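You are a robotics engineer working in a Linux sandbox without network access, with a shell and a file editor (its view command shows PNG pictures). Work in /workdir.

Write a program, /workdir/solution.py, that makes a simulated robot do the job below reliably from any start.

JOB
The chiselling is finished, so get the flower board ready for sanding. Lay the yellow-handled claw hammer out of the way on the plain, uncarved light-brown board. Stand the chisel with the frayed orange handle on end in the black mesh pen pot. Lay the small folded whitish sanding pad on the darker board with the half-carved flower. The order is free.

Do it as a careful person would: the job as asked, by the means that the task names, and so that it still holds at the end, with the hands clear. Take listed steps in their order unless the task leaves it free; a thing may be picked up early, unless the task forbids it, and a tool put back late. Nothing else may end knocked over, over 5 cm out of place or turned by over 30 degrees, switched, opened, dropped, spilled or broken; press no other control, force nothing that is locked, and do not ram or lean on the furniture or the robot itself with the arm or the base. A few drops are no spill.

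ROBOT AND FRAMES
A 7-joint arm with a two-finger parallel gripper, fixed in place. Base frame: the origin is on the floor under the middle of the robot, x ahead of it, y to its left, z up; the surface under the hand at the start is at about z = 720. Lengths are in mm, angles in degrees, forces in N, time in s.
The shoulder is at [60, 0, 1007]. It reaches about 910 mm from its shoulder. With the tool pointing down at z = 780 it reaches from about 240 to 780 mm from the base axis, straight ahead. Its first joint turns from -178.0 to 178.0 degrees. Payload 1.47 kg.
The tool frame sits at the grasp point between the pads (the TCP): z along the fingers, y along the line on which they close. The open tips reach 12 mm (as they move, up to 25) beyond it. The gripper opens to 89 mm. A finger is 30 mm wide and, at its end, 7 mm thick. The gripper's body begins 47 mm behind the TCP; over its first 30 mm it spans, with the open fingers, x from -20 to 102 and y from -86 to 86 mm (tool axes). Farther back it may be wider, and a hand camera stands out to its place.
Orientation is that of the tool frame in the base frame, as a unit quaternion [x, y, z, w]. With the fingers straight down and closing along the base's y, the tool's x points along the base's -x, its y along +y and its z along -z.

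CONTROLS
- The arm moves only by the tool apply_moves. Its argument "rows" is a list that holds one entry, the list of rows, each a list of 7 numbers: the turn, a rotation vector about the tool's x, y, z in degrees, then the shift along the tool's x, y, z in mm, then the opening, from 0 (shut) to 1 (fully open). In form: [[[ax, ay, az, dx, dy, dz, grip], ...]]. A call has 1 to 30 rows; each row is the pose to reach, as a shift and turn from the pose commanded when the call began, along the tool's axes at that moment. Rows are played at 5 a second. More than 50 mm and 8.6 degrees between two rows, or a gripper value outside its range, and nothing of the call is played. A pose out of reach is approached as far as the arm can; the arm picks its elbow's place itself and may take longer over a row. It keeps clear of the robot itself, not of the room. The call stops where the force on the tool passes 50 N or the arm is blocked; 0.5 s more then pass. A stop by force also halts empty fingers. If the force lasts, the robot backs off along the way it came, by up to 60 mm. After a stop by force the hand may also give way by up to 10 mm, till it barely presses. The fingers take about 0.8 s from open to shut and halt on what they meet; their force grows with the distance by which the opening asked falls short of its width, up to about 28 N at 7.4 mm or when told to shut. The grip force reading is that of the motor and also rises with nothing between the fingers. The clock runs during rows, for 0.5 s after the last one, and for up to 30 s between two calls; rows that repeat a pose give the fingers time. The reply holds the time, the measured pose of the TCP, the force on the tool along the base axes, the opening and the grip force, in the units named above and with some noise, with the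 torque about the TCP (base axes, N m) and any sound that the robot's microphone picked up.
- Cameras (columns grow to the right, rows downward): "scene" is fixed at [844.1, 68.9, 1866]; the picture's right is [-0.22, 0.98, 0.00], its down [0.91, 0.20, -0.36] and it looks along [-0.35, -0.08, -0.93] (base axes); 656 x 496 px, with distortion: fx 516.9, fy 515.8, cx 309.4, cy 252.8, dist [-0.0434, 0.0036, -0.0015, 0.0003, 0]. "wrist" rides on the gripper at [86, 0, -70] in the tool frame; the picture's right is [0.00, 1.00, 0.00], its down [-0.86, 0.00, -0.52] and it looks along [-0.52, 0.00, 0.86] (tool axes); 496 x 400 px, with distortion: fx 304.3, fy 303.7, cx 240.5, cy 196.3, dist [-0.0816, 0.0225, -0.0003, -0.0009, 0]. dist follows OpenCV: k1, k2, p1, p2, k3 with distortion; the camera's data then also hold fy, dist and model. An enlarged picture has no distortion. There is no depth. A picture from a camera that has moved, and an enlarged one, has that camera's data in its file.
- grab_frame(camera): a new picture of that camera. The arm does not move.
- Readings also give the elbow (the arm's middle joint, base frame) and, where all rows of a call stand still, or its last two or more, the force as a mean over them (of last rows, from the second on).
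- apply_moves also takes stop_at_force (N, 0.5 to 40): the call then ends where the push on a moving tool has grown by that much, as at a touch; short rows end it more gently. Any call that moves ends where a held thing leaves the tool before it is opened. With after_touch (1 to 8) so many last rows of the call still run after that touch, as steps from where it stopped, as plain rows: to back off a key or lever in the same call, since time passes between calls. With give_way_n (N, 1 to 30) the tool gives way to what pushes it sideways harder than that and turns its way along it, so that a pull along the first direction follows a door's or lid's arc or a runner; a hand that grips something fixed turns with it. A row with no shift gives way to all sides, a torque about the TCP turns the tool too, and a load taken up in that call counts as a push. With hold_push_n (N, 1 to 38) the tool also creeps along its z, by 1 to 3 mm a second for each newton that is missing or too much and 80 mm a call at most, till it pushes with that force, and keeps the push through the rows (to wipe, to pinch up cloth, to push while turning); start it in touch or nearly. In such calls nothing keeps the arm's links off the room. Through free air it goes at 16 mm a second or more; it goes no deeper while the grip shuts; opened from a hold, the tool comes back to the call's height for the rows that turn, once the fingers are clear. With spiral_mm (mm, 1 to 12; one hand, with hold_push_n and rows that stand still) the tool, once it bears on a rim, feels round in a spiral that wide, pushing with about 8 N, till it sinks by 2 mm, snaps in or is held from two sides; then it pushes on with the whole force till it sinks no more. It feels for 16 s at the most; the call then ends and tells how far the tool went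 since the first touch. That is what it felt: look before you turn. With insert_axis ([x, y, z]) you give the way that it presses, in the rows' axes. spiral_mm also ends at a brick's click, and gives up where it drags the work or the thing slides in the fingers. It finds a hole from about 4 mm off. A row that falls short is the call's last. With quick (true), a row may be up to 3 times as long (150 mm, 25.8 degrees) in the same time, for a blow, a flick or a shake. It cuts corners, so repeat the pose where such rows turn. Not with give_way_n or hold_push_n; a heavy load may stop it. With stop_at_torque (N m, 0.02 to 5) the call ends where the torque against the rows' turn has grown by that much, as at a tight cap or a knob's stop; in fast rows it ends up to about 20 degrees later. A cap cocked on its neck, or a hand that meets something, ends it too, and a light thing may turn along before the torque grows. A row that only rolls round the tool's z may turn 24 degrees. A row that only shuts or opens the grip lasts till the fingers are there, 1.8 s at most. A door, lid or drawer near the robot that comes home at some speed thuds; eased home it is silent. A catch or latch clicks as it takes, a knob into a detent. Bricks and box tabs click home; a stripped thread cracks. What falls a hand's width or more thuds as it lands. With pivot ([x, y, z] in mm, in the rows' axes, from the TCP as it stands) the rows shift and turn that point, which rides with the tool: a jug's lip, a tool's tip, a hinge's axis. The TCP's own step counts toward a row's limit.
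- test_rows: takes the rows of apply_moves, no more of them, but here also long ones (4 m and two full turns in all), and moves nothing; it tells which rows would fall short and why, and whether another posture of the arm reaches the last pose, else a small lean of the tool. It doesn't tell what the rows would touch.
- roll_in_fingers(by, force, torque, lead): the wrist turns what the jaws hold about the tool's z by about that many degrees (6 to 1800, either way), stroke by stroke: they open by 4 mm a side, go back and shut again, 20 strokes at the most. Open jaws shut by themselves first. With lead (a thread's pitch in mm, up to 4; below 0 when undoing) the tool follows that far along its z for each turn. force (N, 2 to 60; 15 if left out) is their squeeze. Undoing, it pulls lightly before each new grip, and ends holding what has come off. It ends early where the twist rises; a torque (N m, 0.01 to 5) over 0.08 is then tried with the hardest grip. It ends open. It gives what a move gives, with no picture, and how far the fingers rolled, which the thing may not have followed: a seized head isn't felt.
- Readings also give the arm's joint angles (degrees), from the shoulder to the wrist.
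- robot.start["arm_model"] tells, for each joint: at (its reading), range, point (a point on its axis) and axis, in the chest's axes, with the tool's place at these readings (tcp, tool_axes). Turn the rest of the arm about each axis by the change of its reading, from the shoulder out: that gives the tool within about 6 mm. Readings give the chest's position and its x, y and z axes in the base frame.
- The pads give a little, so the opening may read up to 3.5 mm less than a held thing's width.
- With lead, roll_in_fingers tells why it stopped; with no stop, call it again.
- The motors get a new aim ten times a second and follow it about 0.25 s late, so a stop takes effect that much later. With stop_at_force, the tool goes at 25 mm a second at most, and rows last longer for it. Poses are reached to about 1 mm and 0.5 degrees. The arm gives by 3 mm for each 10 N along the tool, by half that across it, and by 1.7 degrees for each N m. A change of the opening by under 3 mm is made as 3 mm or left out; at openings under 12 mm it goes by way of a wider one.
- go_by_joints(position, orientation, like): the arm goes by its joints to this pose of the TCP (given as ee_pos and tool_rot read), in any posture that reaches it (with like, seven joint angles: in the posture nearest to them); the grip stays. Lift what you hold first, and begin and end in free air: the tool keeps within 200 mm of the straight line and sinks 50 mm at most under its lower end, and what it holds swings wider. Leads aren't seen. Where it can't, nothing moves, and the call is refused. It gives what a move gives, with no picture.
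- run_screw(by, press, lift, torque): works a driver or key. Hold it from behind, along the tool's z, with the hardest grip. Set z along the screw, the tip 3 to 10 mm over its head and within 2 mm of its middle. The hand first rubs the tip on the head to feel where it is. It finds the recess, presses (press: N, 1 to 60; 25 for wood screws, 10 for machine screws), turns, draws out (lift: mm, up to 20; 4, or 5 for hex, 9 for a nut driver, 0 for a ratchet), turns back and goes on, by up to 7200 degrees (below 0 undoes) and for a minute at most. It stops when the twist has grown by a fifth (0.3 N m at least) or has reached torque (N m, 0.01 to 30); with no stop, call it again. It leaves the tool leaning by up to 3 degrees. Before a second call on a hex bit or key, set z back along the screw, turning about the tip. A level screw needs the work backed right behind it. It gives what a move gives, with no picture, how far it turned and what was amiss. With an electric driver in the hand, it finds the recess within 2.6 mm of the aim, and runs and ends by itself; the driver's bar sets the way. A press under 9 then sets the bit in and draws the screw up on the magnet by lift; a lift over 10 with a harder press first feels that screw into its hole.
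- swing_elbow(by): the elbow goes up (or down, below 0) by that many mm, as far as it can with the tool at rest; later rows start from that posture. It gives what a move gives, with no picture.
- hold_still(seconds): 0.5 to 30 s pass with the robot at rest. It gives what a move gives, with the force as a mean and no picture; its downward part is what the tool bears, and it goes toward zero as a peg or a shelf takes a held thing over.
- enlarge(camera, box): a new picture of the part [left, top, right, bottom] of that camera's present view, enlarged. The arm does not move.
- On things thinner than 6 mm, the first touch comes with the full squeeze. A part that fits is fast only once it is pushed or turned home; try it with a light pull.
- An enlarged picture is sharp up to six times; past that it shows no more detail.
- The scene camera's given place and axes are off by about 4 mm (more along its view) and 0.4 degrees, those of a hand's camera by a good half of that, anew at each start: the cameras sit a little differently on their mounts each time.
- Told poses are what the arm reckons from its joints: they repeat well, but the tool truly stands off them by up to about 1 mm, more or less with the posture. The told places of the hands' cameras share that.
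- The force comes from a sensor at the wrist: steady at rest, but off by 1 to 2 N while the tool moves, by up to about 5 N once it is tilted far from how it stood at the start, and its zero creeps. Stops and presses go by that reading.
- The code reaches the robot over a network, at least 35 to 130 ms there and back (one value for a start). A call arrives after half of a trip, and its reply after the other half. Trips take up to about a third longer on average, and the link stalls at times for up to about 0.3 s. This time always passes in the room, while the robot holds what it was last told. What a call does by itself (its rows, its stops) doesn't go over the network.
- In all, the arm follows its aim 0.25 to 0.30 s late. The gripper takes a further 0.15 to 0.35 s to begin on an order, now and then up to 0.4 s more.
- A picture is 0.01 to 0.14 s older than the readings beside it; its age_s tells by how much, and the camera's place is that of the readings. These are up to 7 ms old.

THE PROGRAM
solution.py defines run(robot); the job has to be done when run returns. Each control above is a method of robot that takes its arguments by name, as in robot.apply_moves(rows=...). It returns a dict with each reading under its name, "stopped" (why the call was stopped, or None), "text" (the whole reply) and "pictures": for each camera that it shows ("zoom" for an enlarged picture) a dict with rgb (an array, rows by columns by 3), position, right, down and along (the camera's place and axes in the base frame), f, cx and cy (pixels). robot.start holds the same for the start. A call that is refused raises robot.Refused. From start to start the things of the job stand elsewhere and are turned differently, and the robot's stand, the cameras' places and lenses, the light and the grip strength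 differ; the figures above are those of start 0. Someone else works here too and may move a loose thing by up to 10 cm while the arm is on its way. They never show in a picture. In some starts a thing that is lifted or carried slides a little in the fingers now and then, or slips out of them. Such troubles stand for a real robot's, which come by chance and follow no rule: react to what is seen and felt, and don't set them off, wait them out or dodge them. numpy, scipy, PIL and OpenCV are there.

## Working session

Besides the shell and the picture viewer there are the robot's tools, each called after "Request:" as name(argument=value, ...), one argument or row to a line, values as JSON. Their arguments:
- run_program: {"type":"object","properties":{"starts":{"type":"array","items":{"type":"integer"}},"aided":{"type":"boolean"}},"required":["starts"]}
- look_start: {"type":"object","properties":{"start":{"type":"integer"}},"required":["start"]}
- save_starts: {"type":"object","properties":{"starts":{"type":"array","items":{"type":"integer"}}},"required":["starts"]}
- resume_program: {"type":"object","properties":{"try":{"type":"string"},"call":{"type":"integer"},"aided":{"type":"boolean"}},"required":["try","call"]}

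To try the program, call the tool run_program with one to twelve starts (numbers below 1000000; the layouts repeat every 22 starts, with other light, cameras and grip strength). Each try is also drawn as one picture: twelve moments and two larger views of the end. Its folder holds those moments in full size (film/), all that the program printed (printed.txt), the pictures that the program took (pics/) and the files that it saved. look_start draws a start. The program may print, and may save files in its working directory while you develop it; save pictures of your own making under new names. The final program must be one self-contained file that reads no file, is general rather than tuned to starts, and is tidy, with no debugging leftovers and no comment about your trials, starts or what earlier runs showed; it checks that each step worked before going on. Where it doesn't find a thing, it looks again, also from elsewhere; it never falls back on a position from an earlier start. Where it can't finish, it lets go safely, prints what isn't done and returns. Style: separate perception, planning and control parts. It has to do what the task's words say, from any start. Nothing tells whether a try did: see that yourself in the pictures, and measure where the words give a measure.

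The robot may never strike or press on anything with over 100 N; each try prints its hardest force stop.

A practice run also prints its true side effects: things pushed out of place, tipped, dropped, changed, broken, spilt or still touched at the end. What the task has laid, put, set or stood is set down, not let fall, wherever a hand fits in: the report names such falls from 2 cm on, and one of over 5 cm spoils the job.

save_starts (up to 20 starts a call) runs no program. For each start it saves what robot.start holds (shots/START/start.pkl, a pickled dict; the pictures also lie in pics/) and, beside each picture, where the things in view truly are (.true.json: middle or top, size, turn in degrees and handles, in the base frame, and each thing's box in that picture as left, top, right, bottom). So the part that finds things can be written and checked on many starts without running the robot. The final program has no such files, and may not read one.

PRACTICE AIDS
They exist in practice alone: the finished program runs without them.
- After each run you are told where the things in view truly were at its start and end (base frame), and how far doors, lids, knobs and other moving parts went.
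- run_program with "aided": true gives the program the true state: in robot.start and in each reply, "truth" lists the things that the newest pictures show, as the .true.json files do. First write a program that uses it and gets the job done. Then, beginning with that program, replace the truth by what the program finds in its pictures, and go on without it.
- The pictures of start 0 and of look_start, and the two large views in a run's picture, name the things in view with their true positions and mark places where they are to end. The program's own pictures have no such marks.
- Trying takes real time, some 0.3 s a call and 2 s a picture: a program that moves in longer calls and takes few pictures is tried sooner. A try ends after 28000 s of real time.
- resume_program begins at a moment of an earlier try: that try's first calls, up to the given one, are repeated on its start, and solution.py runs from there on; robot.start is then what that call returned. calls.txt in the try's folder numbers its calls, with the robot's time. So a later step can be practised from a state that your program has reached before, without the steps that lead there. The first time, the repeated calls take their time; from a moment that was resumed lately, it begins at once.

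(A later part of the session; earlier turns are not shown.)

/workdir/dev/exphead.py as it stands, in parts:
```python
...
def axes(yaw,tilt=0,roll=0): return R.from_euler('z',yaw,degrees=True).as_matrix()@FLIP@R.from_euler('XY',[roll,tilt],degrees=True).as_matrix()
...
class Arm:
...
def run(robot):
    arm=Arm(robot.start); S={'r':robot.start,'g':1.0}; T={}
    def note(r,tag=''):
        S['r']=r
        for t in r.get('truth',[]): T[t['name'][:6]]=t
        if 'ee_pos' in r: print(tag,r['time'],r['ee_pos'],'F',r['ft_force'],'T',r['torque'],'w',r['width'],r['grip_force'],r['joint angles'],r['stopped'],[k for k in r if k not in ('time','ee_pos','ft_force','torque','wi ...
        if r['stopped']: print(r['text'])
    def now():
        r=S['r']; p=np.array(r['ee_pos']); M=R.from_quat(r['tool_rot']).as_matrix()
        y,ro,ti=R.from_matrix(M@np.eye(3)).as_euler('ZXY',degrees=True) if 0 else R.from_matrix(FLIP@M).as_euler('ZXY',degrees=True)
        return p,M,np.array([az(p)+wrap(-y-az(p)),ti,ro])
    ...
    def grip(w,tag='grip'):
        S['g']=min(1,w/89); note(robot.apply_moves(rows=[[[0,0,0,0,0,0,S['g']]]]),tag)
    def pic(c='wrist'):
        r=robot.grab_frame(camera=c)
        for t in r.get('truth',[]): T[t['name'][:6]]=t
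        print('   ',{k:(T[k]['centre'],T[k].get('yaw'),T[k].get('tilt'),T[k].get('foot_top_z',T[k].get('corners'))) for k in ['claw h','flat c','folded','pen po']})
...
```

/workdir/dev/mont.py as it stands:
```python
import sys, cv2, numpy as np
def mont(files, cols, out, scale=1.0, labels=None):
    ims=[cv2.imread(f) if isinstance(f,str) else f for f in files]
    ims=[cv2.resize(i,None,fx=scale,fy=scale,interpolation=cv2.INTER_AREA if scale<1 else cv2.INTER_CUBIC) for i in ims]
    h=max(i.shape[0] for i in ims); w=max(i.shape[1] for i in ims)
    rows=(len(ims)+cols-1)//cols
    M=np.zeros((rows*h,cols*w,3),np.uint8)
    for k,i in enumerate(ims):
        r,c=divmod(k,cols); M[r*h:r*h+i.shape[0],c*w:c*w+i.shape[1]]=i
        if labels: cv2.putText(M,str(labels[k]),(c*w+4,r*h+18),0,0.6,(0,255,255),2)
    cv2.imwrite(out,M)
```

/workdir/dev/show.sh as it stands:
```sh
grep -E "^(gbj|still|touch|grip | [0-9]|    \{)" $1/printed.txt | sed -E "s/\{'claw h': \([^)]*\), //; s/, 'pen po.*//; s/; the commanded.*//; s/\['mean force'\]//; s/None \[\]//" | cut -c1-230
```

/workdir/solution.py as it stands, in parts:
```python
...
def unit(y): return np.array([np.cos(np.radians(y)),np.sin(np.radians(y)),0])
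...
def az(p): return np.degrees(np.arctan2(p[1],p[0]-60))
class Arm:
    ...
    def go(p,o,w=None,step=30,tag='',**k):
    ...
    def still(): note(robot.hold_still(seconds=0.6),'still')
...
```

```bash
cd /workdir; d=$(ls -d runs/* | tail -1); grep -E "^(gbj|still|touch|grip | [0-9]|    \{)" $d/printed.txt | sed -E "s/, 'flat c.*//; s/\[[-0-9., ]*\] None.*//" | cut -c1-200
```

```text
 0.0 [350.6, 89.5, 1138.9] F [0.0, 0.0, 0.0] T [0.0, 0.0, 0.0] w 88.9 0.0 
gbj 3.3 [430.4, 449.5, 897.2] F [0.3, 0.3, -0.2] T [-0.04, 0.04, 0.01] w 88.9 0.0 
 0 OFF -88
 5.0 [455.9, 479.2, 783.7] F [0.3, 0.2, -0.1] T [-0.04, 0.04, 0.0] w 51.8 0.1 
 8.0 [456.4, 480.5, 748.7] F [0.1, 0.1, 0.2] T [-0.01, 0.02, 0.02] w 51.8 0.0 
still 10.6 [456.3, 480.4, 748.7] F [0.1, 0.1, 0.0] T [-0.02, 0.02, 0.02] w 51.8 0.1 
grip 11.7 [455.9, 480.7, 748.5] F [-1.2, 0.9, 0.7] T [-0.02, 0.21, 0.02] w 27.7 23.7 
    {'claw h': ([499.0, 557.0, 734.0], 147.0, 1, [718.0, 749.0])
 14.1 [456.6, 480.2, 798.4] F [0.1, 0.3, -6.4] T [-0.02, 0.03, 0.01] w 27.7 23.4 
still 16.7 [456.5, 480.1, 798.0] F [0.1, 0.1, -6.6] T [0.0, 0.03, 0.01] w 27.7 23.9 
    {'claw h': ([500.0, 557.0, 783.0], 147.0, 0, [768.0, 798.0])
 19.9 [456.4, 481.6, 748.6] F [0.1, 0.0, -5.2] T [0.01, 0.06, 0.02] w 27.7 24.1 
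grip 21.1 [456.2, 480.7, 748.8] F [-0.1, 0.1, 0.1] T [-0.02, -0.01, 0.0] w 52.6 0.2 
 22.0 [455.9, 479.9, 782.5] F [0.1, 0.3, -0.2] T [-0.04, 0.02, 0.0] w 52.6 0.1 
    {'claw h': ([500.0, 557.0, 734.0], 146.0, 1, [718.0, 749.0])
 0 OFF -95
 22.8 [451.8, 475.0, 783.4] F [-0.4, 0.2, -0.3] T [-0.03, -0.05, 0.01] w 52.6 0.0 
 25.8 [451.6, 475.2, 748.0] F [0.1, 0.2, 0.0] T [-0.04, 0.01, 0.01] w 52.6 0.0 
still 28.3 [451.6, 475.2, 748.2] F [0.1, 0.3, 0.1] T [-0.05, 0.02, 0.01] w 52.6 0.0 
grip 30.2 [451.8, 475.1, 748.4] F [-0.2, 0.3, -0.1] T [-0.02, 0.04, -0.02] w 35.3 24.7 
    {'claw h': ([500.0, 558.0, 734.0], 146.0, 0, [718.0, 749.0])
 32.6 [451.5, 475.6, 797.5] F [0.1, 0.4, -6.4] T [-0.09, 0.05, 0.01] w 35.3 24.0 
still 35.2 [451.6, 475.6, 797.3] F [0.1, 0.1, -6.3] T [-0.05, 0.04, 0.01] w 35.3 24.1 
    {'claw h': ([497.0, 559.0, 771.0], 148.0, 6, [740.0, 802.0])
 38.4 [452.0, 474.8, 749.1] F [-0.3, 0.0, -4.4] T [0.06, -0.1, -0.02] w 34.6 24.1 
grip 39.6 [452.1, 474.9, 749.3] F [0.1, 0.2, -0.3] T [-0.03, 0.01, 0.0] w 51.8 0.1 
 40.5 [451.8, 474.6, 782.6] F [0.0, 0.0, -0.8] T [0.0, 0.02, 0.0] w 51.8 0.0 
    {'claw h': ([498.0, 557.0, 734.0], 147.0, 1, [718.0, 749.0])
 0 OFF -102
 41.4 [447.5, 467.8, 783.7] F [-0.2, 0.0, 0.0] T [-0.02, -0.01, -0.01] w 51.8 0.0 
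 44.3 [448.2, 468.8, 747.6] F [0.0, 0.1, 0.1] T [-0.02, -0.01, 0.0] w 51.8 0.1 
still 46.9 [448.1, 468.8, 747.8] F [0.3, -0.2, 0.0] T [0.03, 0.04, 0.0] w 51.8 0.1 
grip 48.6 [448.0, 468.8, 747.8] F [-0.4, 0.1, 0.0] T [-0.01, -0.13, 0.08] w 37.1 23.8 
    {'claw h': ([498.0, 557.0, 734.0], 147.0, 1, [718.0, 749.0])
 51.1 [448.0, 468.9, 798.5] F [-0.1, 0.2, 0.0] T [-0.03, -0.01, -0.01] w 26.3 1.3 [48.7, 37.7, 2.1, 92.5, -1.7, 49.8, -5.6] stopped in row 9: the held thing left the tool; the commanded pose is now th
still 53.7 [447.9, 468.9, 798.4] F [-0.1, 0.4, 0.0] T [-0.07, -0.01, -0.01] w 0.0 19.9 
    {'claw h': ([494.0, 556.0, 734.0], 147.0, 1, [718.0, 749.0])
 56.9 [452.0, 472.9, 770.4] F [-4.6, -5.4, 31.5] T [-0.6, 0.35, -0.13] w 0.0 17.7 
grip 59.1 [451.2, 473.1, 770.1] F [0.1, -0.1, -0.1] T [0.02, 0.01, 0.01] w 51.8 0.1 
 59.9 [444.9, 463.8, 760.9] F [0.2, 0.1, 0.0] T [-0.01, 0.04, 0.01] w 51.8 0.0 
    {'claw h': ([499.0, 559.0, 734.0], 147.0, 0, [718.0, 749.0])
 0 OFF -108
 60.7 [444.7, 465.3, 782.8] F [0.0, 0.2, -0.3] T [-0.01, 0.0, 0.01] w 51.8 0.1 
 63.7 [445.5, 465.4, 748.1] F [0.0, 0.2, 0.2] T [-0.04, -0.01, 0.0] w 51.8 0.1 
still 66.2 [445.4, 465.4, 748.1] F [0.2, 0.2, 0.1] T [-0.03, 0.03, 0.0] w 51.8 0.0 
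grip 67.9 [445.3, 465.6, 748.1] F [-2.3, 0.6, 0.1] T [-0.03, 0.0, 0.0] w 39.2 24.2 
    {'claw h': ([500.0, 558.0, 734.0], 147.0, 0, [718.0, 749.0])
 70.3 [444.8, 465.2, 798.4] F [0.1, 0.3, -5.7] T [-0.01, 0.0, -0.03] w 38.9 23.0 
still 72.9 [444.9, 465.1, 798.1] F [0.0, 0.2, -5.8] T [0.05, -0.02, -0.01] w 38.9 23.2 
    {'claw h': ([497.0, 557.0, 761.0], 148.0, 11, [717.0, 804.0])
 76.1 [446.2, 465.7, 748.7] F [-0.1, -0.3, -4.2] T [0.06, -0.06, 0.0] w 38.9 23.7 
grip 77.4 [445.7, 465.9, 748.5] F [-0.2, 0.1, 0.0] T [-0.01, -0.02, 0.0] w 51.5 0.1 
 78.6 [445.3, 464.5, 782.2] F [-0.2, 0.2, 0.0] T [-0.02, -0.03, 0.0] w 51.5 0.1 
    {'claw h': ([500.0, 558.0, 734.0], 147.0, 1, [718.0, 749.0])
 0 OFF -112
 79.4 [443.9, 461.0, 783.6] F [0.0, 0.4, 0.0] T [-0.06, 0.01, 0.01] w 51.5 0.0 
 81.5 [444.2, 461.1, 765.9] F [0.6, 1.0, 0.1] T [0.0, 0.0, 0.03] w 51.5 0.1 [47.4, 39.6, 3.3, 95.4, -3.0, 45.1, -5.1] stopped in row 8: the force on the tool changed by as much as was asked; the comma
still 84.0 [444.2, 460.9, 766.2] F [-0.1, 0.4, 0.1] T [-0.03, -0.04, 0.01] w 51.5 0.0 
grip 85.4 [445.5, 462.1, 770.8] F [1.6, -0.1, 5.9] T [-0.07, -0.03, 0.03] w 0.0 19.8 
    {'claw h': ([500.0, 558.0, 734.0], 146.0, 1, [718.0, 749.0])
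 87.8 [443.9, 461.0, 816.8] F [-0.1, 0.2, 0.0] T [-0.02, -0.02, 0.0] w 0.0 19.4 
still 90.4 [443.8, 460.9, 816.4] F [0.0, 0.1, 0.0] T [-0.02, 0.0, 0.0] w 0.0 19.0 
    {'claw h': ([500.0, 558.0, 734.0], 146.0, 1, [718.0, 749.0])
 93.4 [445.8, 462.5, 770.9] F [0.1, 0.1, 0.0] T [0.0, 0.0, 0.0] w 0.0 19.5 
grip 95.0 [445.5, 462.2, 770.6] F [-0.1, 0.0, 0.2] T [-0.01, 0.0, 0.01] w 51.5 0.1 
 95.7 [443.6, 460.9, 782.5] F [-0.3, 0.3, 0.0] T [-0.04, -0.03, 0.01] w 51.5 0.1 
    {'claw h': ([500.0, 558.0, 734.0], 146.0, 1, [718.0, 749.0])
```

```bash
cd /workdir; cat runs/005_start1/calls.txt | sed -n 12,24p; sed -e "s/arm=Arm(robot.start); //" dev/exphead.py > dev/exphead2.py; cat dev/exphead2.py > solution.py; cat >> solution.py <<'E'
    def goM(p1,M1,step=10,tag='',**k):
        p0,M0,_=now(); d=M0.T@(p1-p0); rv=R.from_matrix(M0.T@M1).as_rotvec(degrees=True)
        n=int(max(np.linalg.norm(d)/step,np.linalg.norm(rv)/3))+1
        note(robot.apply_moves(rows=[[[float(v) for v in [*(rv*i/n),*(d*i/n),S['g']]] for i in range(1,n+1)]],**k),tag)
    S['g']=0; pic()
    p,M,o=now(); pot=np.array([187.,366,720])
    a=np.array([-np.cos(np.radians(3)),0,np.sin(np.radians(3))])
    tip=M.T@(np.array([172.,371,941])-p)+105.5*a
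    print(' 0 tip',tip)
    M0=axes(o[0],87); side=M0[:,1]
    for alpha in [8,12,5]:
        e=38-11-95*np.tan(np.radians(alpha))-3
        Ml=R.from_rotvec(np.cross([0,0,1],side)*np.radians(alpha)).as_matrix()@M0
        goM(pot+[0,0,115]-M0@tip,M0) if alpha==8 else None
        goM(pot+[0,0,20]-M0@tip,M0); goM(pot+side*e+[0,0,12]-Ml@tip,Ml,step=4); pic()
        goM(pot+side*e+[0,0,-5]-Ml@tip,Ml,step=1,stop_at_force=2,tag='touch'); pic()
        for w in [32,35,38,41,45,50]:
            grip(w)
        pic(); note(robot.hold_still(seconds=20),'still'); pic()
        if alpha==5: break
        grip(0); pic()
        goM(now()[0]+[0,0,12],now()[1],step=3)
    grip(70); goM(now()[0]-now()[1][:,2]*90+[0,0,10],now()[1]); pic()
E
```

```text
12 23.2 s grab_frame
13 23.3 s grab_frame
14 24.4 s hold_still
15 26.2 s apply_moves
16 26.2 s grab_frame
17 28.0 s apply_moves
18 28.0 s grab_frame
19 28.1 s grab_frame
20 32.7 s apply_moves
21 33.9 s hold_still
22 36.6 s apply_moves
23 37.8 s hold_still
24 37.8 s grab_frame
```

```bash
cd /workdir; sed -i 's/for alpha in \[8,12,5\]/for alpha in [8]/; s/if alpha==5: break/break/; s/ if alpha==8 else None//' solution.py; sed -i "s/        for w in \[32,35,38,41,45,50\]:/        for w in [32,35,38,41,45,50]:\n            pic('scene') if 0 else None/" solution.py
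```

```text
(no output)
```

Request:
resume_program(
  try="runs/005_start1",
  call=17,
  aided=true,
)

```text
start 1: the program ran to its end; ended at 69 s after 19 calls; force stops 0; side effects: none; picture: runs/008_start1/film.png
truly, at the start (base frame, mm): claw hammer middle [499.0, 557.0, 734.0], turned 147.0 degrees; practice blank middle [315.0, 717.0, 729.0], turned -137.0 degrees; flat chisel with the frayed handle middle [673.0, 213.0, 734.0], turned 145.0 degrees; pen pot middle [187.0, 366.0, 769.0], turned -68.0 degrees; folded sanding pad middle [606.0, 296.0, 724.0]; half-carved flower board middle [452.0, 174.0, 729.0], turned 146.0 degrees
truly, at the end (base frame, mm): claw hammer middle [499.0, 557.0, 734.0], turned 147.0 degrees; practice blank middle [315.0, 717.0, 729.0], turned -137.0 degrees; flat chisel with the frayed handle middle [196.0, 391.0, 829.0], turned -110.0 degrees; pen pot middle [187.0, 365.0, 769.0], turned -68.0 degrees; folded sanding pad middle [606.0, 296.0, 724.0]; half-carved flower board middle [452.0, 174.0, 729.0], turned 146.0 degrees; wrapped sweet middle [508.0, 441.0, 726.0], turned -175.0 degrees; pink table cover middle [542.0, 223.0, 699.0], its own corners [[1004.0, 293.0, 595.0], [529.0, 769.0, 720.0], [98.0, 321.0, 595.0], [564.0, -193.0, 560.0]], 76% lying open; wood chip middle [53.0, 612.0, 721.0], turned -116.0 degrees; wood chip middle [-32.0, 541.0, 721.0], turned -60.0 degrees
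.0, 724.0], None, None, [[552.0, 318.0, 721.0], [665.0, 239.0, 723.0], [676.0, 253.0, 723.0], [572.0, 344.0, 721.0]]), 'pen po': ([187.0, 366.0, 769.0], -68.0, 0, [720.0, 818.0])}
grip 38.4 [206.3, 391.6, 864.6] F [0.1, 0.4, 0.3] T [-0.01, -0.04, 0.06] w 32.4 0.1 [-2.8, 50.3, 45.6, 114.5, 37.3, 82.2, -131.1] None ['mean force']
grip 39.7 [206.3, 391.6, 864.6] F [0.3, 0.4, 0.1] T [0.0, -0.01, 0.09] w 35.3 0.1 [-2.8, 50.3, 45.6, 114.5, 37.3, 82.2, -131.1] None ['mean force']
grip 41.0 [206.3, 391.6, 864.6] F [0.1, 0.3, 0.3] T [-0.01, -0.04, 0.07] w 38.5 0.0 [-2.8, 50.3, 45.6, 114.5, 37.3, 82.2, -131.1] None ['mean force']
grip 42.3 [206.3, 391.6, 864.6] F [-0.1, 0.4, 0.1] T [0.0, -0.02, 0.06] w 41.0 0.1 [-2.8, 50.3, 45.6, 114.5, 37.3, 82.2, -131.1] None ['mean force']
grip 43.6 [206.3, 391.6, 864.6] F [0.0, 0.3, 0.2] T [-0.01, -0.04, 0.06] w 45.4 0.0 [-2.8, 50.3, 45.6, 114.5, 37.3, 82.2, -131.1] None ['mean force']
grip 44.7 [206.3, 391.6, 864.6] F [0.0, 0.2, 0.3] T [-0.01, -0.04, 0.04] w 50.4 0.1 [-2.8, 50.3, 45.6, 114.5, 37.3, 82.2, -131.1] None ['mean force']
    {'claw h': ([499.0, 557.0, 734.0], 147.0, 1, [718.0, 749.0]), 'flat c': ([196.0, 391.0, 829.0], -110.0, 89, [722.0, 937.0]), 'folded': ([606.0, 296.0, 724.0], None, None, [[552.0, 318.0, 721.0], [665.0, 239.0, 723.0], [676.0, 253.0, 723.0], [572.0, 344.0, 721.0]]), 'pen po': ([187.0, 365.0, 769.0], -68.0, 0, [720.0, 818.0])}
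still 65.3 [206.3, 391.6, 864.6] F [0.0, 0.1, 0.1] T [0.01, -0.01, 0.03] w 50.4 0.0 [-2.8, 50.3, 45.6, 114.5, 37.3, 82.2, -131.1] None ['mean force']
    {'claw h': ([499.0, 557.0, 734.0], 147.0, 1, [718.0, 749.0]), 'flat c': ([196.0, 391.0, 829.0], -110.0, 89, [722.0, 937.0]), 'folded': ([606.0, 296.0, 724.0], None, None, [[552.0, 318.0, 721.0], [665.0, 239.0, 723.0], [676.0, 253.0, 723.0], [572.0, 344.0, 721.0]]), 'pen po': ([187.0, 365.0, 769.0], -68.0, 0, [720.0, 818.0])}
grip 66.5 [206.3, 391.6, 864.6] F [0.3, 0.2, 0.1] T [0.0, -0.01, 0.06] w 70.6 0.0 [-2.8, 50.3, 45.6, 114.5, 37.3, 82.2, -131.1] None ['mean force']
 69.1 [291.6, 362.1, 879.1] F [0.0, 0.4, 0.2] T [0.0, -0.02, 0.07] w 70.6 0.1 [-5.4, 54.1, 42.7, 100.9, 31.9, 94.2, -126.6] None []
    {'claw h': ([499.0, 557.0, 734.0], 147.0, 1, [718.0, 749.0]), 'flat c': ([196.0, 391.0, 829.0], -110.0, 89, [722.0, 937.0]), 'folded': ([606.0, 296.0, 724.0], None, None, [[552.0, 318.0, 721.0], [665.0, 239.0, 723.0], [676.0, 253.0, 723.0], [572.0, 344.0, 721.0]]), 'pen po': ([187.0, 365.0, 769.0], -68.0, 0, [720.0, 818.0])}
```

```bash
cd /workdir; d=$(ls -d runs/* | tail -1); sh dev/show.sh $d | sed -E "s/, 'folded.*//"| cut -c1-150
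```

```text
 28.0 [173.8, 370.8, 977.9] F [0.2, 0.1, -0.8] T [-0.01, -0.03, 0.04] w 29.2 23.8 [-18.0, 18.3, 61.6, 126.6, 48.0, 88.4, -134.6] 
    'flat c': ([172.0, 371.0, 941.0], -20.0, 78, [834.0, 1049.0])
 0 tip [-140.47278497   -0.33671099   16.99083815]
 29.6 [195.8, 363.7, 976.6] F [0.1, 0.4, -0.9] T [0.0, -0.03, 0.07] w 29.2 24.1 [-15.9, 32.2, 56.5, 122.5, 45.6, 91.9, -134.7] 
 32.2 [196.5, 363.5, 880.9] F [0.2, 0.3, -1.0] T [0.0, -0.01, 0.05] w 29.2 23.6 [-8.7, 45.3, 48.3, 121.1, 37.7, 82.8, -140.2] 
 34.4 [206.8, 391.8, 871.7] F [-0.1, 0.4, -1.1] T [0.01, -0.01, 0.06] w 29.2 24.0 [-3.4, 49.1, 46.1, 115.2, 38.2, 82.3, -130.9] 
    'flat c': ([196.0, 390.0, 837.0], -109.0, 89, [729.0, 944.0])
touch 37.0 [205.3, 391.9, 864.5] F [0.1, 0.2, 0.8] T [-0.03, -0.05, 0.07] w 29.2 23.7 [-2.7, 50.3, 45.7, 114.6, 37.4, 82.1, -131.1] stopped in row 10:
    'flat c': ([195.0, 390.0, 830.0], -108.0, 89, [722.0, 937.0])
grip 38.4 [206.3, 391.6, 864.6] F [0.1, 0.4, 0.3] T [-0.01, -0.04, 0.06] w 32.4 0.1 [-2.8, 50.3, 45.6, 114.5, 37.3, 82.2, -131.1] None 
grip 39.7 [206.3, 391.6, 864.6] F [0.3, 0.4, 0.1] T [0.0, -0.01, 0.09] w 35.3 0.1 [-2.8, 50.3, 45.6, 114.5, 37.3, 82.2, -131.1] None 
grip 41.0 [206.3, 391.6, 864.6] F [0.1, 0.3, 0.3] T [-0.01, -0.04, 0.07] w 38.5 0.0 [-2.8, 50.3, 45.6, 114.5, 37.3, 82.2, -131.1] None 
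grip 42.3 [206.3, 391.6, 864.6] F [-0.1, 0.4, 0.1] T [0.0, -0.02, 0.06] w 41.0 0.1 [-2.8, 50.3, 45.6, 114.5, 37.3, 82.2, -131.1] None 
grip 43.6 [206.3, 391.6, 864.6] F [0.0, 0.3, 0.2] T [-0.01, -0.04, 0.06] w 45.4 0.0 [-2.8, 50.3, 45.6, 114.5, 37.3, 82.2, -131.1] None 
grip 44.7 [206.3, 391.6, 864.6] F [0.0, 0.2, 0.3] T [-0.01, -0.04, 0.04] w 50.4 0.1 [-2.8, 50.3, 45.6, 114.5, 37.3, 82.2, -131.1] None 
    'flat c': ([196.0, 391.0, 829.0], -110.0, 89, [722.0, 937.0])
still 65.3 [206.3, 391.6, 864.6] F [0.0, 0.1, 0.1] T [0.01, -0.01, 0.03] w 50.4 0.0 [-2.8, 50.3, 45.6, 114.5, 37.3, 82.2, -131.1] None 
    'flat c': ([196.0, 391.0, 829.0], -110.0, 89, [722.0, 937.0])
grip 66.5 [206.3, 391.6, 864.6] F [0.3, 0.2, 0.1] T [0.0, -0.01, 0.06] w 70.6 0.0 [-2.8, 50.3, 45.6, 114.5, 37.3, 82.2, -131.1] None 
 69.1 [291.6, 362.1, 879.1] F [0.0, 0.4, 0.2] T [0.0, -0.02, 0.07] w 70.6 0.1 [-5.4, 54.1, 42.7, 100.9, 31.9, 94.2, -126.6] 
    'flat c': ([196.0, 391.0, 829.0], -110.0, 89, [722.0, 937.0])
```

```bash
cd /workdir; awk '$2>45 && $2<60' runs/005_start0/calls.txt; cat dev/exphead2.py > solution.py; cat >> solution.py <<'E'
    pic()
    for k,(ws,z) in enumerate([([26],748),([26],748),([25],748),([25],749),([24],748),([24],748),([22],748),([22],748),([19],748),([19],748)]):
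        c=T['folded']; C=np.array(c['corners']); g=C.mean(0)
        D=C-g; D[:,2]=0; a=np.linalg.svd(D)[2][0]
        y=np.degrees(np.arctan2(a[1],a[0])); y=az(g)+(y-az(g)+90)%180-90; o=[y,0,0]; g[2]=z
        print(' 0 TRY',ws,z)
        go(g+[0,0,25],o,46); go(g,o,step=4,stop_at_force=3)
        for w in ws: grip(w)
        still()
        go(g+[0,0,50],o,step=10); pic()
        go(g+[0,0,1],o,step=6); grip(50); go(g+[0,0,60],o); pic()
        if T['folded']['centre'][2]>740:
            grip(89); pic()
            if T['folded']['centre'][2]>740: break
E
```

```text
34 46.6 s apply_moves
35 46.7 s grab_frame
36 52.1 s apply_moves
37 53.1 s apply_moves
38 53.2 s grab_frame
39 54.6 s apply_moves
40 56.6 s apply_moves
41 57.8 s hold_still
42 59.2 s apply_moves
```

Request:
resume_program(
  try="runs/005_start0",
  call=38,
  aided=true,
)

```text
start 0: the program ran to its end; ended at 93 s after 33 calls; force stops 0; side effects: sanding pad is still touched; picture: runs/009_start0/film.png
truly, at the start (base frame, mm): claw hammer middle [697.0, -9.0, 734.0], turned 102.0 degrees; practice blank middle [611.0, 235.0, 729.0], turned -180.0 degrees; flat chisel with the frayed handle middle [576.0, -375.0, 734.0], turned 100.0 degrees; pen pot middle [327.0, 280.0, 769.0], turned 133.0 degrees; folded sanding pad middle [588.0, -269.0, 724.0]; half-carved flower board middle [375.0, -57.0, 729.0], turned -91.0 degrees; pink table cover middle [492.0, -275.0, 699.0], its own corners [[868.0, -553.0, 595.0], [868.0, 120.0, 720.0], [247.0, 108.0, 595.0], [215.0, -582.0, 559.0]], 76% lying open
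truly, at the end (base frame, mm): claw hammer middle [697.0, -9.0, 734.0], turned 102.0 degrees; practice blank middle [611.0, 235.0, 729.0], turned -180.0 degrees; flat chisel with the frayed handle middle [314.0, 293.0, 814.0], turned -48.0 degrees; pen pot middle [328.0, 279.0, 769.0], turned 133.0 degrees; folded sanding pad middle [620.0, -266.0, 788.0]; half-carved flower board middle [375.0, -57.0, 729.0], turned -91.0 degrees; pink table cover middle [492.0, -275.0, 699.0], its own corners [[868.0, -552.0, 595.0], [868.0, 120.0, 720.0], [247.0, 108.0, 595.0], [213.0, -585.0, 560.0]], 76% lying open; wrapped sweet middle [621.0, -98.0, 726.0], turned 140.0 degrees
ded': ([588.0, -269.0, 724.0], None, None, [[566.0, -215.0, 721.0], [590.0, -351.0, 723.0], [606.0, -349.0, 723.0], [599.0, -212.0, 721.0]]), 'pen po': ([328.0, 279.0, 769.0], 133.0, 0, [720.0, 818.0])}
 0 TRY [25] 748
 80.2 [590.3, -281.3, 772.9] F [-0.6, 0.1, 0.2] T [-0.01, -0.08, -0.01] w 45.6 0.1 [-44.1, 40.7, 19.4, 94.8, -17.0, 47.5, 65.9] None []
 82.2 [590.2, -282.0, 747.9] F [-0.1, 0.1, 0.1] T [0.0, -0.01, 0.0] w 45.6 0.0 [-43.4, 43.4, 18.3, 94.7, -17.6, 44.9, 66.2] None []
grip 83.4 [590.6, -282.1, 748.7] F [0.0, -0.1, 1.9] T [0.02, -0.04, 0.0] w 27.3 6.9 [-43.3, 43.3, 18.2, 94.6, -17.5, 44.9, 66.6] None ['mean force']
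still 84.6 [590.5, -282.1, 748.7] F [0.4, -0.3, 2.1] T [0.01, -0.06, -0.01] w 27.3 6.7 [-43.3, 43.3, 18.2, 94.6, -17.5, 44.9, 66.6] None ['mean force']
 86.2 [589.7, -280.8, 797.4] F [-0.2, -0.1, -0.4] T [0.01, -0.03, -0.01] w 26.9 5.7 [-43.7, 37.8, 19.1, 94.9, -15.6, 49.8, 65.2] None []
    {'claw h': ([697.0, -9.0, 734.0], 102.0, 1, [718.0, 749.0]), 'flat c': ([314.0, 293.0, 814.0], -48.0, 58, [715.0, 914.0]), 'folded': ([588.0, -268.0, 772.0], None, None, [[565.0, -215.0, 766.0], [590.0, -351.0, 769.0], [606.0, -349.0, 769.0], [598.0, -211.0, 768.0]]), 'pen po': ([328.0, 279.0, 769.0], 133.0, 0, [720.0, 818.0])}
 88.7 [590.7, -282.2, 749.2] F [-0.4, -0.5, 0.3] T [0.07, -0.07, -0.01] w 26.9 6.6 [-43.9, 43.5, 19.0, 94.3, -18.2, 45.4, 66.5] None []
grip 90.1 [590.6, -282.3, 749.1] F [-0.5, -0.5, -0.5] T [0.08, -0.06, -0.01] w 50.0 0.0 [-43.9, 43.5, 19.0, 94.3, -18.1, 45.5, 66.5] None ['mean force']
 91.2 [589.9, -281.6, 807.8] F [-0.1, 0.0, -0.7] T [-0.01, -0.01, 0.0] w 50.0 0.0 [-44.4, 36.9, 20.0, 94.8, -15.7, 50.8, 65.2] None []
    {'claw h': ([697.0, -9.0, 734.0], 102.0, 1, [718.0, 749.0]), 'flat c': ([314.0, 293.0, 814.0], -48.0, 58, [715.0, 914.0]), 'folded': ([601.0, -268.0, 777.0], None, None, [[578.0, -216.0, 769.0], [608.0, -350.0, 773.0], [620.0, -351.0, 776.0], [609.0, -211.0, 778.0]]), 'pen po': ([328.0, 279.0, 769.0], 133.0, 0, [720.0, 818.0])}
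grip 92.7 [589.8, -281.7, 807.6] F [-0.1, 0.0, -0.8] T [0.0, -0.01, 0.0] w 88.8 0.0 [-44.4, 36.9, 20.0, 94.8, -15.7, 50.8, 65.2] None ['mean force']
    {'claw h': ([697.0, -9.0, 734.0], 102.0, 1, [718.0, 749.0]), 'flat c': ([314.0, 293.0, 814.0], -48.0, 58, [715.0, 914.0]), 'folded': ([620.0, -266.0, 788.0], None, None, [[596.0, -214.0, 780.0], [627.0, -348.0, 783.0], [639.0, -348.0, 787.0], [628.0, -208.0, 789.0]]), 'pen po': ([328.0, 279.0, 769.0], 133.0, 0, [720.0, 818.0])}
```

```bash
cd /workdir; d=$(ls -d runs/* | tail -1); sh dev/show.sh $d | sed -E "s/'flat c': \([^)]*\), //; s/T \[[^]]*\]//; s/\[-[0-9., -]*\] *(None)? *$//" | grep -v "^ [1-9]" | cut -c1-170
```

```text
    'folded': ([588.0, -269.0, 724.0], None, None, [[565.0, -215.0, 721.0], [590.0, -351.0, 723.0], [607.0, -349.0, 723.0], [598.0, -211.0, 721.0]])
 0 TRY [26] 748
grip 58.1 [590.2, -281.6, 749.3] F [-0.7, -0.3, 1.8]  w 27.3 5.4 
still 59.3 [590.1, -281.6, 749.3] F [-0.4, -0.6, 1.9]  w 27.3 5.6 
    'folded': ([588.0, -269.0, 770.0], None, None, [[565.0, -216.0, 762.0], [590.0, -351.0, 767.0], [606.0, -349.0, 768.0], [598.0, -212.0, 762.0]])
grip 64.8 [590.3, -281.3, 748.4] F [-0.8, -0.2, 0.0]  w 50.0 0.1 
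    'folded': ([588.0, -269.0, 724.0], None, None, [[566.0, -215.0, 721.0], [590.0, -351.0, 723.0], [606.0, -349.0, 723.0], [598.0, -211.0, 721.0]])
 0 TRY [26] 748
grip 70.6 [590.1, -281.9, 748.8] F [-0.4, 0.1, 1.0]  w 27.5 4.0 
still 71.8 [590.1, -281.9, 748.8] F [-0.3, 0.0, 1.1]  w 27.5 4.4 
    'folded': ([588.0, -268.0, 772.0], None, None, [[565.0, -214.0, 768.0], [589.0, -350.0, 769.0], [606.0, -348.0, 769.0], [598.0, -210.0, 768.0]])
grip 77.3 [589.9, -282.0, 749.2] F [-0.1, -0.2, -0.3]  w 49.6 0.1 
    'folded': ([588.0, -269.0, 724.0], None, None, [[566.0, -215.0, 721.0], [590.0, -351.0, 723.0], [606.0, -349.0, 723.0], [599.0, -212.0, 721.0]])
 0 TRY [25] 748
grip 83.4 [590.6, -282.1, 748.7] F [0.0, -0.1, 1.9]  w 27.3 6.9 
still 84.6 [590.5, -282.1, 748.7] F [0.4, -0.3, 2.1]  w 27.3 6.7 
    'folded': ([588.0, -268.0, 772.0], None, None, [[565.0, -215.0, 766.0], [590.0, -351.0, 769.0], [606.0, -349.0, 769.0], [598.0, -211.0, 768.0]])
grip 90.1 [590.6, -282.3, 749.1] F [-0.5, -0.5, -0.5]  w 50.0 0.0 
    'folded': ([601.0, -268.0, 777.0], None, None, [[578.0, -216.0, 769.0], [608.0, -350.0, 773.0], [620.0, -351.0, 776.0], [609.0, -211.0, 778.0]])
grip 92.7 [589.8, -281.7, 807.6] F [-0.1, 0.0, -0.8]  w 88.8 0.0 
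    'folded': ([620.0, -266.0, 788.0], None, None, [[596.0, -214.0, 780.0], [627.0, -348.0, 783.0], [639.0, -348.0, 787.0], [628.0, -208.0, 789.0]])
```

```bash
cd /workdir; tail -3 runs/009_start0/calls.txt; cat dev/exphead2.py > solution.py; cat >> solution.py <<'E'
    robot.grab_frame(camera='wrist')
    robot.enlarge(camera='wrist',box=[20,170,220,330])
    robot.enlarge(camera='wrist',box=[60,210,160,290])
    p,M,o=now()
    go(p+[0,0,120],[o[0],0,0]); 
    import json
    c=robot.grab_frame(camera='scene')['pictures']['scene']
    for ti,ro in [(0,0),(0,60),(0,-60),(80,0)]:
        go(p+[-100,0,150],[o[0],ti,ro]); pic()
        d=now()[0]+now()[1][:,2]*15-c['position']; u=c['cx']+c['f']*d@c['right']/(d@c['along']); v=c['cy']+c['f']*d@c['down']/(d@c['along'])
        robot.enlarge(camera='scene',box=[u-55,v-42,u+55,v+42])
E
```

```text
69 91.3 s grab_frame
70 92.7 s apply_moves
71 92.8 s grab_frame
```

Request:
resume_program(
  try="runs/009_start0",
  call=71,
  aided=true,
)

```text
start 0: the program ran to its end; ended at 107 s after 17 calls; force stops 0; side effects: none; picture: runs/010_start0/film.png
truly, at the start (base frame, mm): claw hammer middle [697.0, -9.0, 734.0], turned 102.0 degrees; practice blank middle [611.0, 235.0, 729.0], turned -180.0 degrees; flat chisel with the frayed handle middle [576.0, -375.0, 734.0], turned 100.0 degrees; pen pot middle [327.0, 280.0, 769.0], turned 133.0 degrees; folded sanding pad middle [588.0, -269.0, 724.0]; half-carved flower board middle [375.0, -57.0, 729.0], turned -91.0 degrees; pink table cover middle [492.0, -275.0, 699.0], its own corners [[868.0, -553.0, 595.0], [868.0, 120.0, 720.0], [247.0, 108.0, 595.0], [215.0, -582.0, 559.0]], 76% lying open
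truly, at the end (base frame, mm): claw hammer middle [697.0, -9.0, 734.0], turned 102.0 degrees; practice blank middle [611.0, 235.0, 729.0], turned -180.0 degrees; flat chisel with the frayed handle middle [314.0, 293.0, 814.0], turned -48.0 degrees; pen pot middle [328.0, 279.0, 769.0], turned 133.0 degrees; folded sanding pad middle [607.0, -266.0, 724.0]; half-carved flower board middle [375.0, -57.0, 729.0], turned -91.0 degrees; pink table cover middle [492.0, -275.0, 699.0], its own corners [[868.0, -553.0, 595.0], [868.0, 120.0, 720.0], [247.0, 108.0, 595.0], [213.0, -585.0, 560.0]], 76% lying open; wrapped sweet middle [621.0, -98.0, 726.0], turned 140.0 degrees
 92.6 [589.7, -281.1, 807.6] F [-0.2, 0.2, -0.4] T [-0.02, -0.04, -0.01] w 88.8 0.0 [-44.5, 36.8, 20.0, 94.9, -15.2, 50.6, 64.9] None ['taken']
 94.4 [589.8, -280.8, 927.8] F [-0.3, 0.0, -0.4] T [0.01, -0.04, -0.01] w 88.8 0.0 [-45.9, 28.7, 23.1, 87.1, -12.1, 66.7, 62.9] None []
 95.9 [490.0, -281.5, 957.8] F [-0.3, -0.2, -0.5] T [0.06, -0.02, -0.01] w 88.8 0.0 [-54.0, 9.6, 22.2, 107.5, -4.0, 63.8, 53.2] None []
    {'claw h': ([697.0, -9.0, 734.0], 102.0, 1, [718.0, 749.0]), 'flat c': ([314.0, 293.0, 814.0], -48.0, 58, [715.0, 914.0]), 'folded': ([607.0, -266.0, 724.0], None, None, [[576.0, -216.0, 721.0], [620.0, -347.0, 723.0], [636.0, -342.0, 723.0], [608.0, -207.0, 721.0]]), 'pen po': ([328.0, 279.0, 769.0], 133.0, 0, [720.0, 818.0])}
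 98.5 [489.3, -281.6, 957.2] F [-0.9, 0.2, -0.3] T [0.0, -0.09, -0.04] w 88.8 0.1 [-58.2, -3.4, 11.8, 137.8, 91.3, 44.1, -34.3] None []
    {'claw h': ([697.0, -9.0, 734.0], 102.0, 1, [718.0, 749.0]), 'flat c': ([314.0, 293.0, 814.0], -48.0, 58, [715.0, 914.0]), 'folded': ([607.0, -266.0, 724.0], None, None, [[576.0, -216.0, 721.0], [620.0, -347.0, 723.0], [636.0, -342.0, 723.0], [608.0, -207.0, 721.0]]), 'pen po': ([328.0, 279.0, 769.0], 133.0, 0, [720.0, 818.0])}
 102.8 [490.1, -280.5, 957.9] F [0.1, -0.4, -0.1] T [0.03, 0.01, -0.07] w 88.8 0.0 [-20.3, 69.5, 5.9, 20.1, -38.9, 139.9, 49.2] None ['out of reach, approached as far as the arm can']
    {'claw h': ([697.0, -9.0, 734.0], 102.0, 1, [718.0, 749.0]), 'flat c': ([314.0, 293.0, 814.0], -48.0, 58, [715.0, 914.0]), 'folded': ([607.0, -266.0, 724.0], None, None, [[576.0, -216.0, 721.0], [620.0, -347.0, 723.0], [636.0, -342.0, 723.0], [608.0, -207.0, 721.0]]), 'pen po': ([328.0, 279.0, 769.0], 133.0, 0, [720.0, 818.0])}
 106.7 [489.3, -281.0, 957.1] F [-1.2, -1.1, -0.3] T [-0.03, -0.03, 0.19] w 88.8 0.0 [-25.8, 8.9, 17.5, 134.9, -97.5, 75.0, 142.7] None []
    {'claw h': ([697.0, -9.0, 734.0], 102.0, 1, [718.0, 749.0]), 'flat c': ([314.0, 293.0, 814.0], -48.0, 58, [715.0, 914.0]), 'folded': ([607.0, -266.0, 724.0], None, None, [[576.0, -216.0, 721.0], [620.0, -347.0, 723.0], [636.0, -342.0, 723.0], [608.0, -207.0, 721.0]]), 'pen po': ([328.0, 279.0, 769.0], 133.0, 0, [720.0, 818.0])}
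```

```bash
cd /workdir; ls runs/010_start0/pics; cat runs/010_start0/pics/*zoom.json | head -c 700; python3 -c "
import sys,glob; sys.path.insert(0,'dev')
from mont import *
f=sorted(glob.glob('runs/010_start0/pics/*.png'))
f=[x for x in f if 'scene' not in x]
mont(f[:4],2,'dev/a.png',1.0,labels=[x[-13:] for x in f])
"
```

```text
088_wrist.json
088_wrist.png
089_wrist.json
089_wrist.png
090_zoom.json
090_zoom.png
091_zoom.json
091_zoom.png
094_scene.json
094_scene.png
096_wrist.json
096_wrist.png
097_zoom.json
097_zoom.png
099_wrist.json
099_wrist.png
100_zoom.json
100_zoom.png
103_wrist.json
103_wrist.png
104_zoom.json
104_zoom.png
106_wrist.json
106_wrist.png
107_zoom.json
107_zoom.png
{"position": [598.9, -366.5, 877.3], "right": [-0.9935, -0.1144, -0.0034], "down": [-0.0997, 0.8501, 0.5169], "along": [-0.0562, 0.514, -0.856], "f": 712.4, "cx": 543.2, "cy": 64.0, "age_s": 0.036}{"position": [598.9, -366.4, 877.3], "right": [-0.9935, -0.1144, -0.0034], "down": [-0.0997, 0.8501, 0.5169], "along": [-0.0562, 0.514, -0.856], "f": 1429.4, "cx": 876.0, "cy": -63.6, "age_s": 0.03}{"position": [844.1, 68.9, 1866.0], "right": [-0.2194, 0.9756, 0.0], "down": [0.909, 0.2044, -0.3633], "along": [-0.3545, -0.0797, -0.9317], "f": 3049.1, "cx": 1126.4, "cy": 426.3, "age_s": 0.081}{"position": [844.1, 68.9, 1866.0], "right": [-0.2194, 0.9756, 0.0], "down": [0.909, 0.2044, -0.3633], "along
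```

View /workdir/dev/a.png

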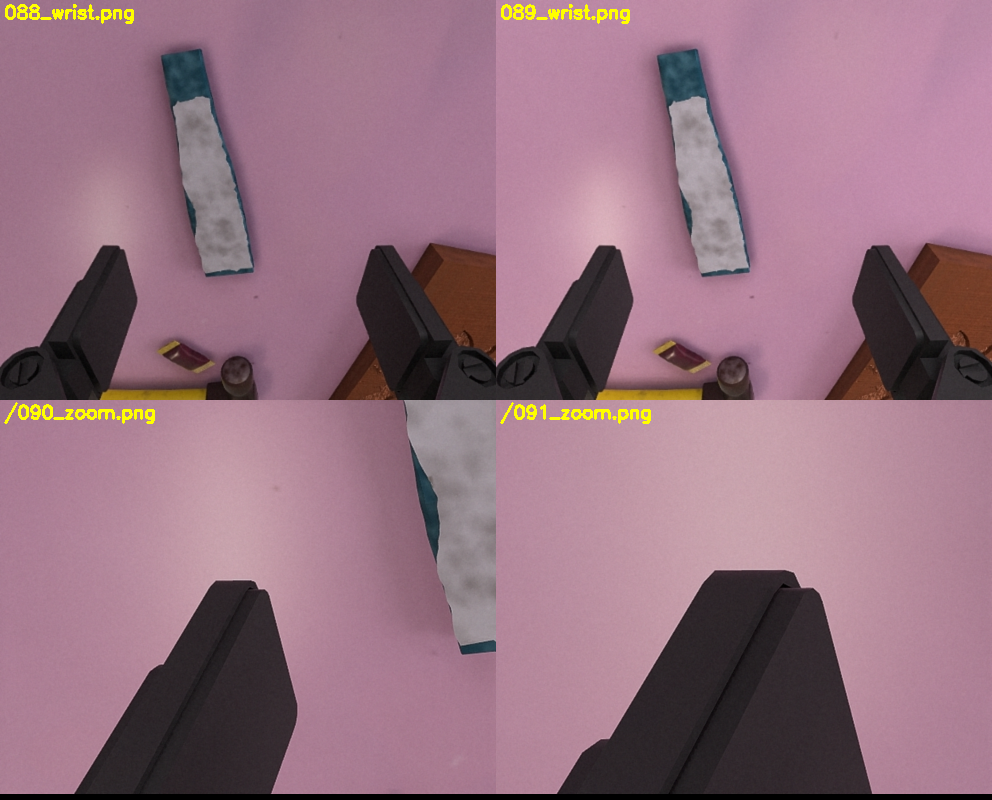

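```bash
cd /workdir; cat dev/exphead2.py > solution.py; cat >> solution.py <<'E'
    pic()
    c=np.array([588,-270,725.])
    for yaw,ti in [(10,-20),(190,-10),(100,-20),(-80,-20)]:
        M=axes(yaw,ti); 
        p=c+[0,0,45]+unit(yaw)*30
        go(p+[0,0,40],[yaw,ti,0],89); go(p,[yaw,ti,0]); w=robot.grab_frame(camera='wrist')['pictures']['wrist']
        d=c-w['position']; u=w['cx']+w['f']*d@w['right']/(d@w['along']); v=w['cy']+w['f']*d@w['down']/(d@w['along'])
        robot.enlarge(camera='wrist',box=[u-100,v-80,u+100,v+80])
        go(p+[0,0,40],[yaw,ti,0],89)
E
```

```text
(no output)
```

Request:
resume_program(
  try="runs/005_start0",
  call=38,
  aided=true,
)

```text
start 0: the program ran to its end; ended at 87 s after 24 calls; force stops 0; side effects: none; picture: runs/011_start0/film.png
truly, at the start (base frame, mm): claw hammer middle [697.0, -9.0, 734.0], turned 102.0 degrees; practice blank middle [611.0, 235.0, 729.0], turned -180.0 degrees; flat chisel with the frayed handle middle [576.0, -375.0, 734.0], turned 100.0 degrees; pen pot middle [327.0, 280.0, 769.0], turned 133.0 degrees; folded sanding pad middle [588.0, -269.0, 724.0]; half-carved flower board middle [375.0, -57.0, 729.0], turned -91.0 degrees; pink table cover middle [492.0, -275.0, 699.0], its own corners [[868.0, -553.0, 595.0], [868.0, 120.0, 720.0], [247.0, 108.0, 595.0], [215.0, -582.0, 559.0]], 76% lying open
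truly, at the end (base frame, mm): claw hammer middle [697.0, -9.0, 734.0], turned 102.0 degrees; practice blank middle [611.0, 235.0, 729.0], turned -180.0 degrees; flat chisel with the frayed handle middle [314.0, 293.0, 814.0], turned -48.0 degrees; pen pot middle [328.0, 279.0, 769.0], turned 133.0 degrees; folded sanding pad middle [588.0, -269.0, 724.0]; half-carved flower board middle [375.0, -57.0, 729.0], turned -91.0 degrees; pink table cover middle [492.0, -275.0, 699.0], its own corners [[868.0, -553.0, 595.0], [868.0, 120.0, 720.0], [247.0, 108.0, 595.0], [214.0, -587.0, 560.0]], 76% lying open; wrapped sweet middle [621.0, -98.0, 726.0], turned 140.0 degrees
 53.2 [591.1, -281.0, 847.4] F [-0.2, 0.0, -0.1] T [0.0, -0.03, -0.01] w 50.4 0.1 [-44.3, 33.6, 20.3, 92.9, -13.5, 55.8, 63.5] None ['taken']
    {'claw h': ([697.0, -9.0, 734.0], 102.0, 1, [718.0, 749.0]), 'flat c': ([314.0, 293.0, 814.0], -48.0, 58, [715.0, 914.0]), 'folded': ([588.0, -269.0, 724.0], None, None, [[565.0, -215.0, 721.0], [590.0, -351.0, 723.0], [607.0, -349.0, 723.0], [598.0, -211.0, 721.0]]), 'pen po': ([328.0, 279.0, 769.0], 133.0, 0, [720.0, 818.0])}
 56.7 [617.4, -264.9, 810.6] F [0.0, 0.0, -0.2] T [0.0, 0.01, -0.01] w 88.8 0.1 [-35.9, 58.0, 28.0, 58.1, -32.4, 87.8, -19.5] None []
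 57.7 [617.5, -264.8, 770.3] F [-0.3, 0.0, 0.0] T [-0.01, -0.05, 0.0] w 88.8 0.1 [-36.4, 62.3, 29.2, 57.7, -34.6, 85.4, -17.8] None []
 58.9 [616.9, -264.5, 809.1] F [-0.3, 0.1, 0.2] T [-0.01, -0.04, 0.01] w 88.8 0.1 [-36.8, 58.1, 29.6, 58.7, -33.6, 87.6, -18.8] None []
 64.3 [563.4, -274.6, 810.4] F [-0.6, -0.2, 0.2] T [0.04, -0.1, 0.0] w 88.8 0.1 [-41.7, 27.9, 11.6, 109.4, 5.5, 37.6, 120.4] None []
 65.3 [557.5, -274.8, 809.5] F [-0.5, 0.4, -0.1] T [-0.04, -0.07, -0.02] w 88.8 0.1 [-37.6, 25.9, 7.5, 112.8, 6.3, 33.8, 134.2] None []
 66.3 [559.1, -275.4, 770.7] F [-0.2, -0.2, -0.2] T [0.05, -0.04, 0.0] w 88.8 0.0 [-36.7, 30.9, 6.7, 112.4, 6.1, 29.6, 133.9] None []
 67.5 [557.8, -275.7, 809.9] F [-0.2, 0.2, -0.6] T [-0.02, -0.03, -0.01] w 88.8 0.1 [-36.5, 26.0, 6.3, 112.3, 6.5, 34.4, 133.6] None []
 72.9 [573.6, -253.5, 810.0] F [-0.2, -0.2, -0.1] T [0.03, -0.02, -0.03] w 88.8 0.0 [-46.8, 46.6, 32.3, 80.5, -28.0, 76.5, -5.2] None []
 76.5 [582.8, -240.2, 809.7] F [-0.5, -0.2, -0.2] T [0.01, -0.07, 0.03] w 88.8 0.0 [-59.2, 36.0, 44.7, 108.8, -59.4, 49.8, -79.9] None []
 77.5 [582.8, -241.3, 770.0] F [-0.3, -0.3, 0.2] T [0.05, -0.04, 0.03] w 88.8 0.0 [-57.6, 40.5, 41.9, 108.7, -65.2, 46.9, -75.5] None []
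 78.6 [582.4, -239.2, 810.4] F [-0.1, -0.5, 0.0] T [0.07, -0.02, 0.01] w 88.8 0.0 [-59.5, 35.7, 45.0, 109.3, -59.8, 49.6, -79.6] None []
 84.1 [592.8, -295.5, 810.0] F [0.1, 0.0, -0.2] T [0.02, 0.02, -0.01] w 88.8 0.0 [-48.3, 54.9, 26.5, 64.1, -9.6, 80.7, 39.9] None []
 85.1 [593.3, -299.8, 809.8] F [-0.2, 0.3, -0.5] T [-0.01, -0.02, -0.01] w 88.8 0.1 [-50.1, 52.4, 25.2, 69.0, -5.0, 75.4, 50.0] None []
 86.1 [592.9, -299.1, 770.0] F [0.2, 0.1, 0.1] T [0.0, 0.02, 0.0] w 88.8 0.1 [-49.6, 55.3, 24.1, 70.4, -5.3, 71.1, 49.2] None []
 87.2 [593.7, -299.6, 809.5] F [0.2, 0.3, -0.5] T [-0.01, 0.03, 0.0] w 88.8 0.0 [-49.2, 52.4, 24.0, 68.5, -4.3, 75.8, 50.3] None []
```

```bash
cd /workdir; python3 -c "
import sys,glob; sys.path.insert(0,'dev')
from mont import *
f=sorted(glob.glob('runs/009_start0/pics/*wrist.png'))[-3:]
g=sorted(glob.glob('runs/011_start0/pics/*zoom.png'))
mont(f+g,3,'dev/a.png',1.25)
"
```

```text
(no output)
```

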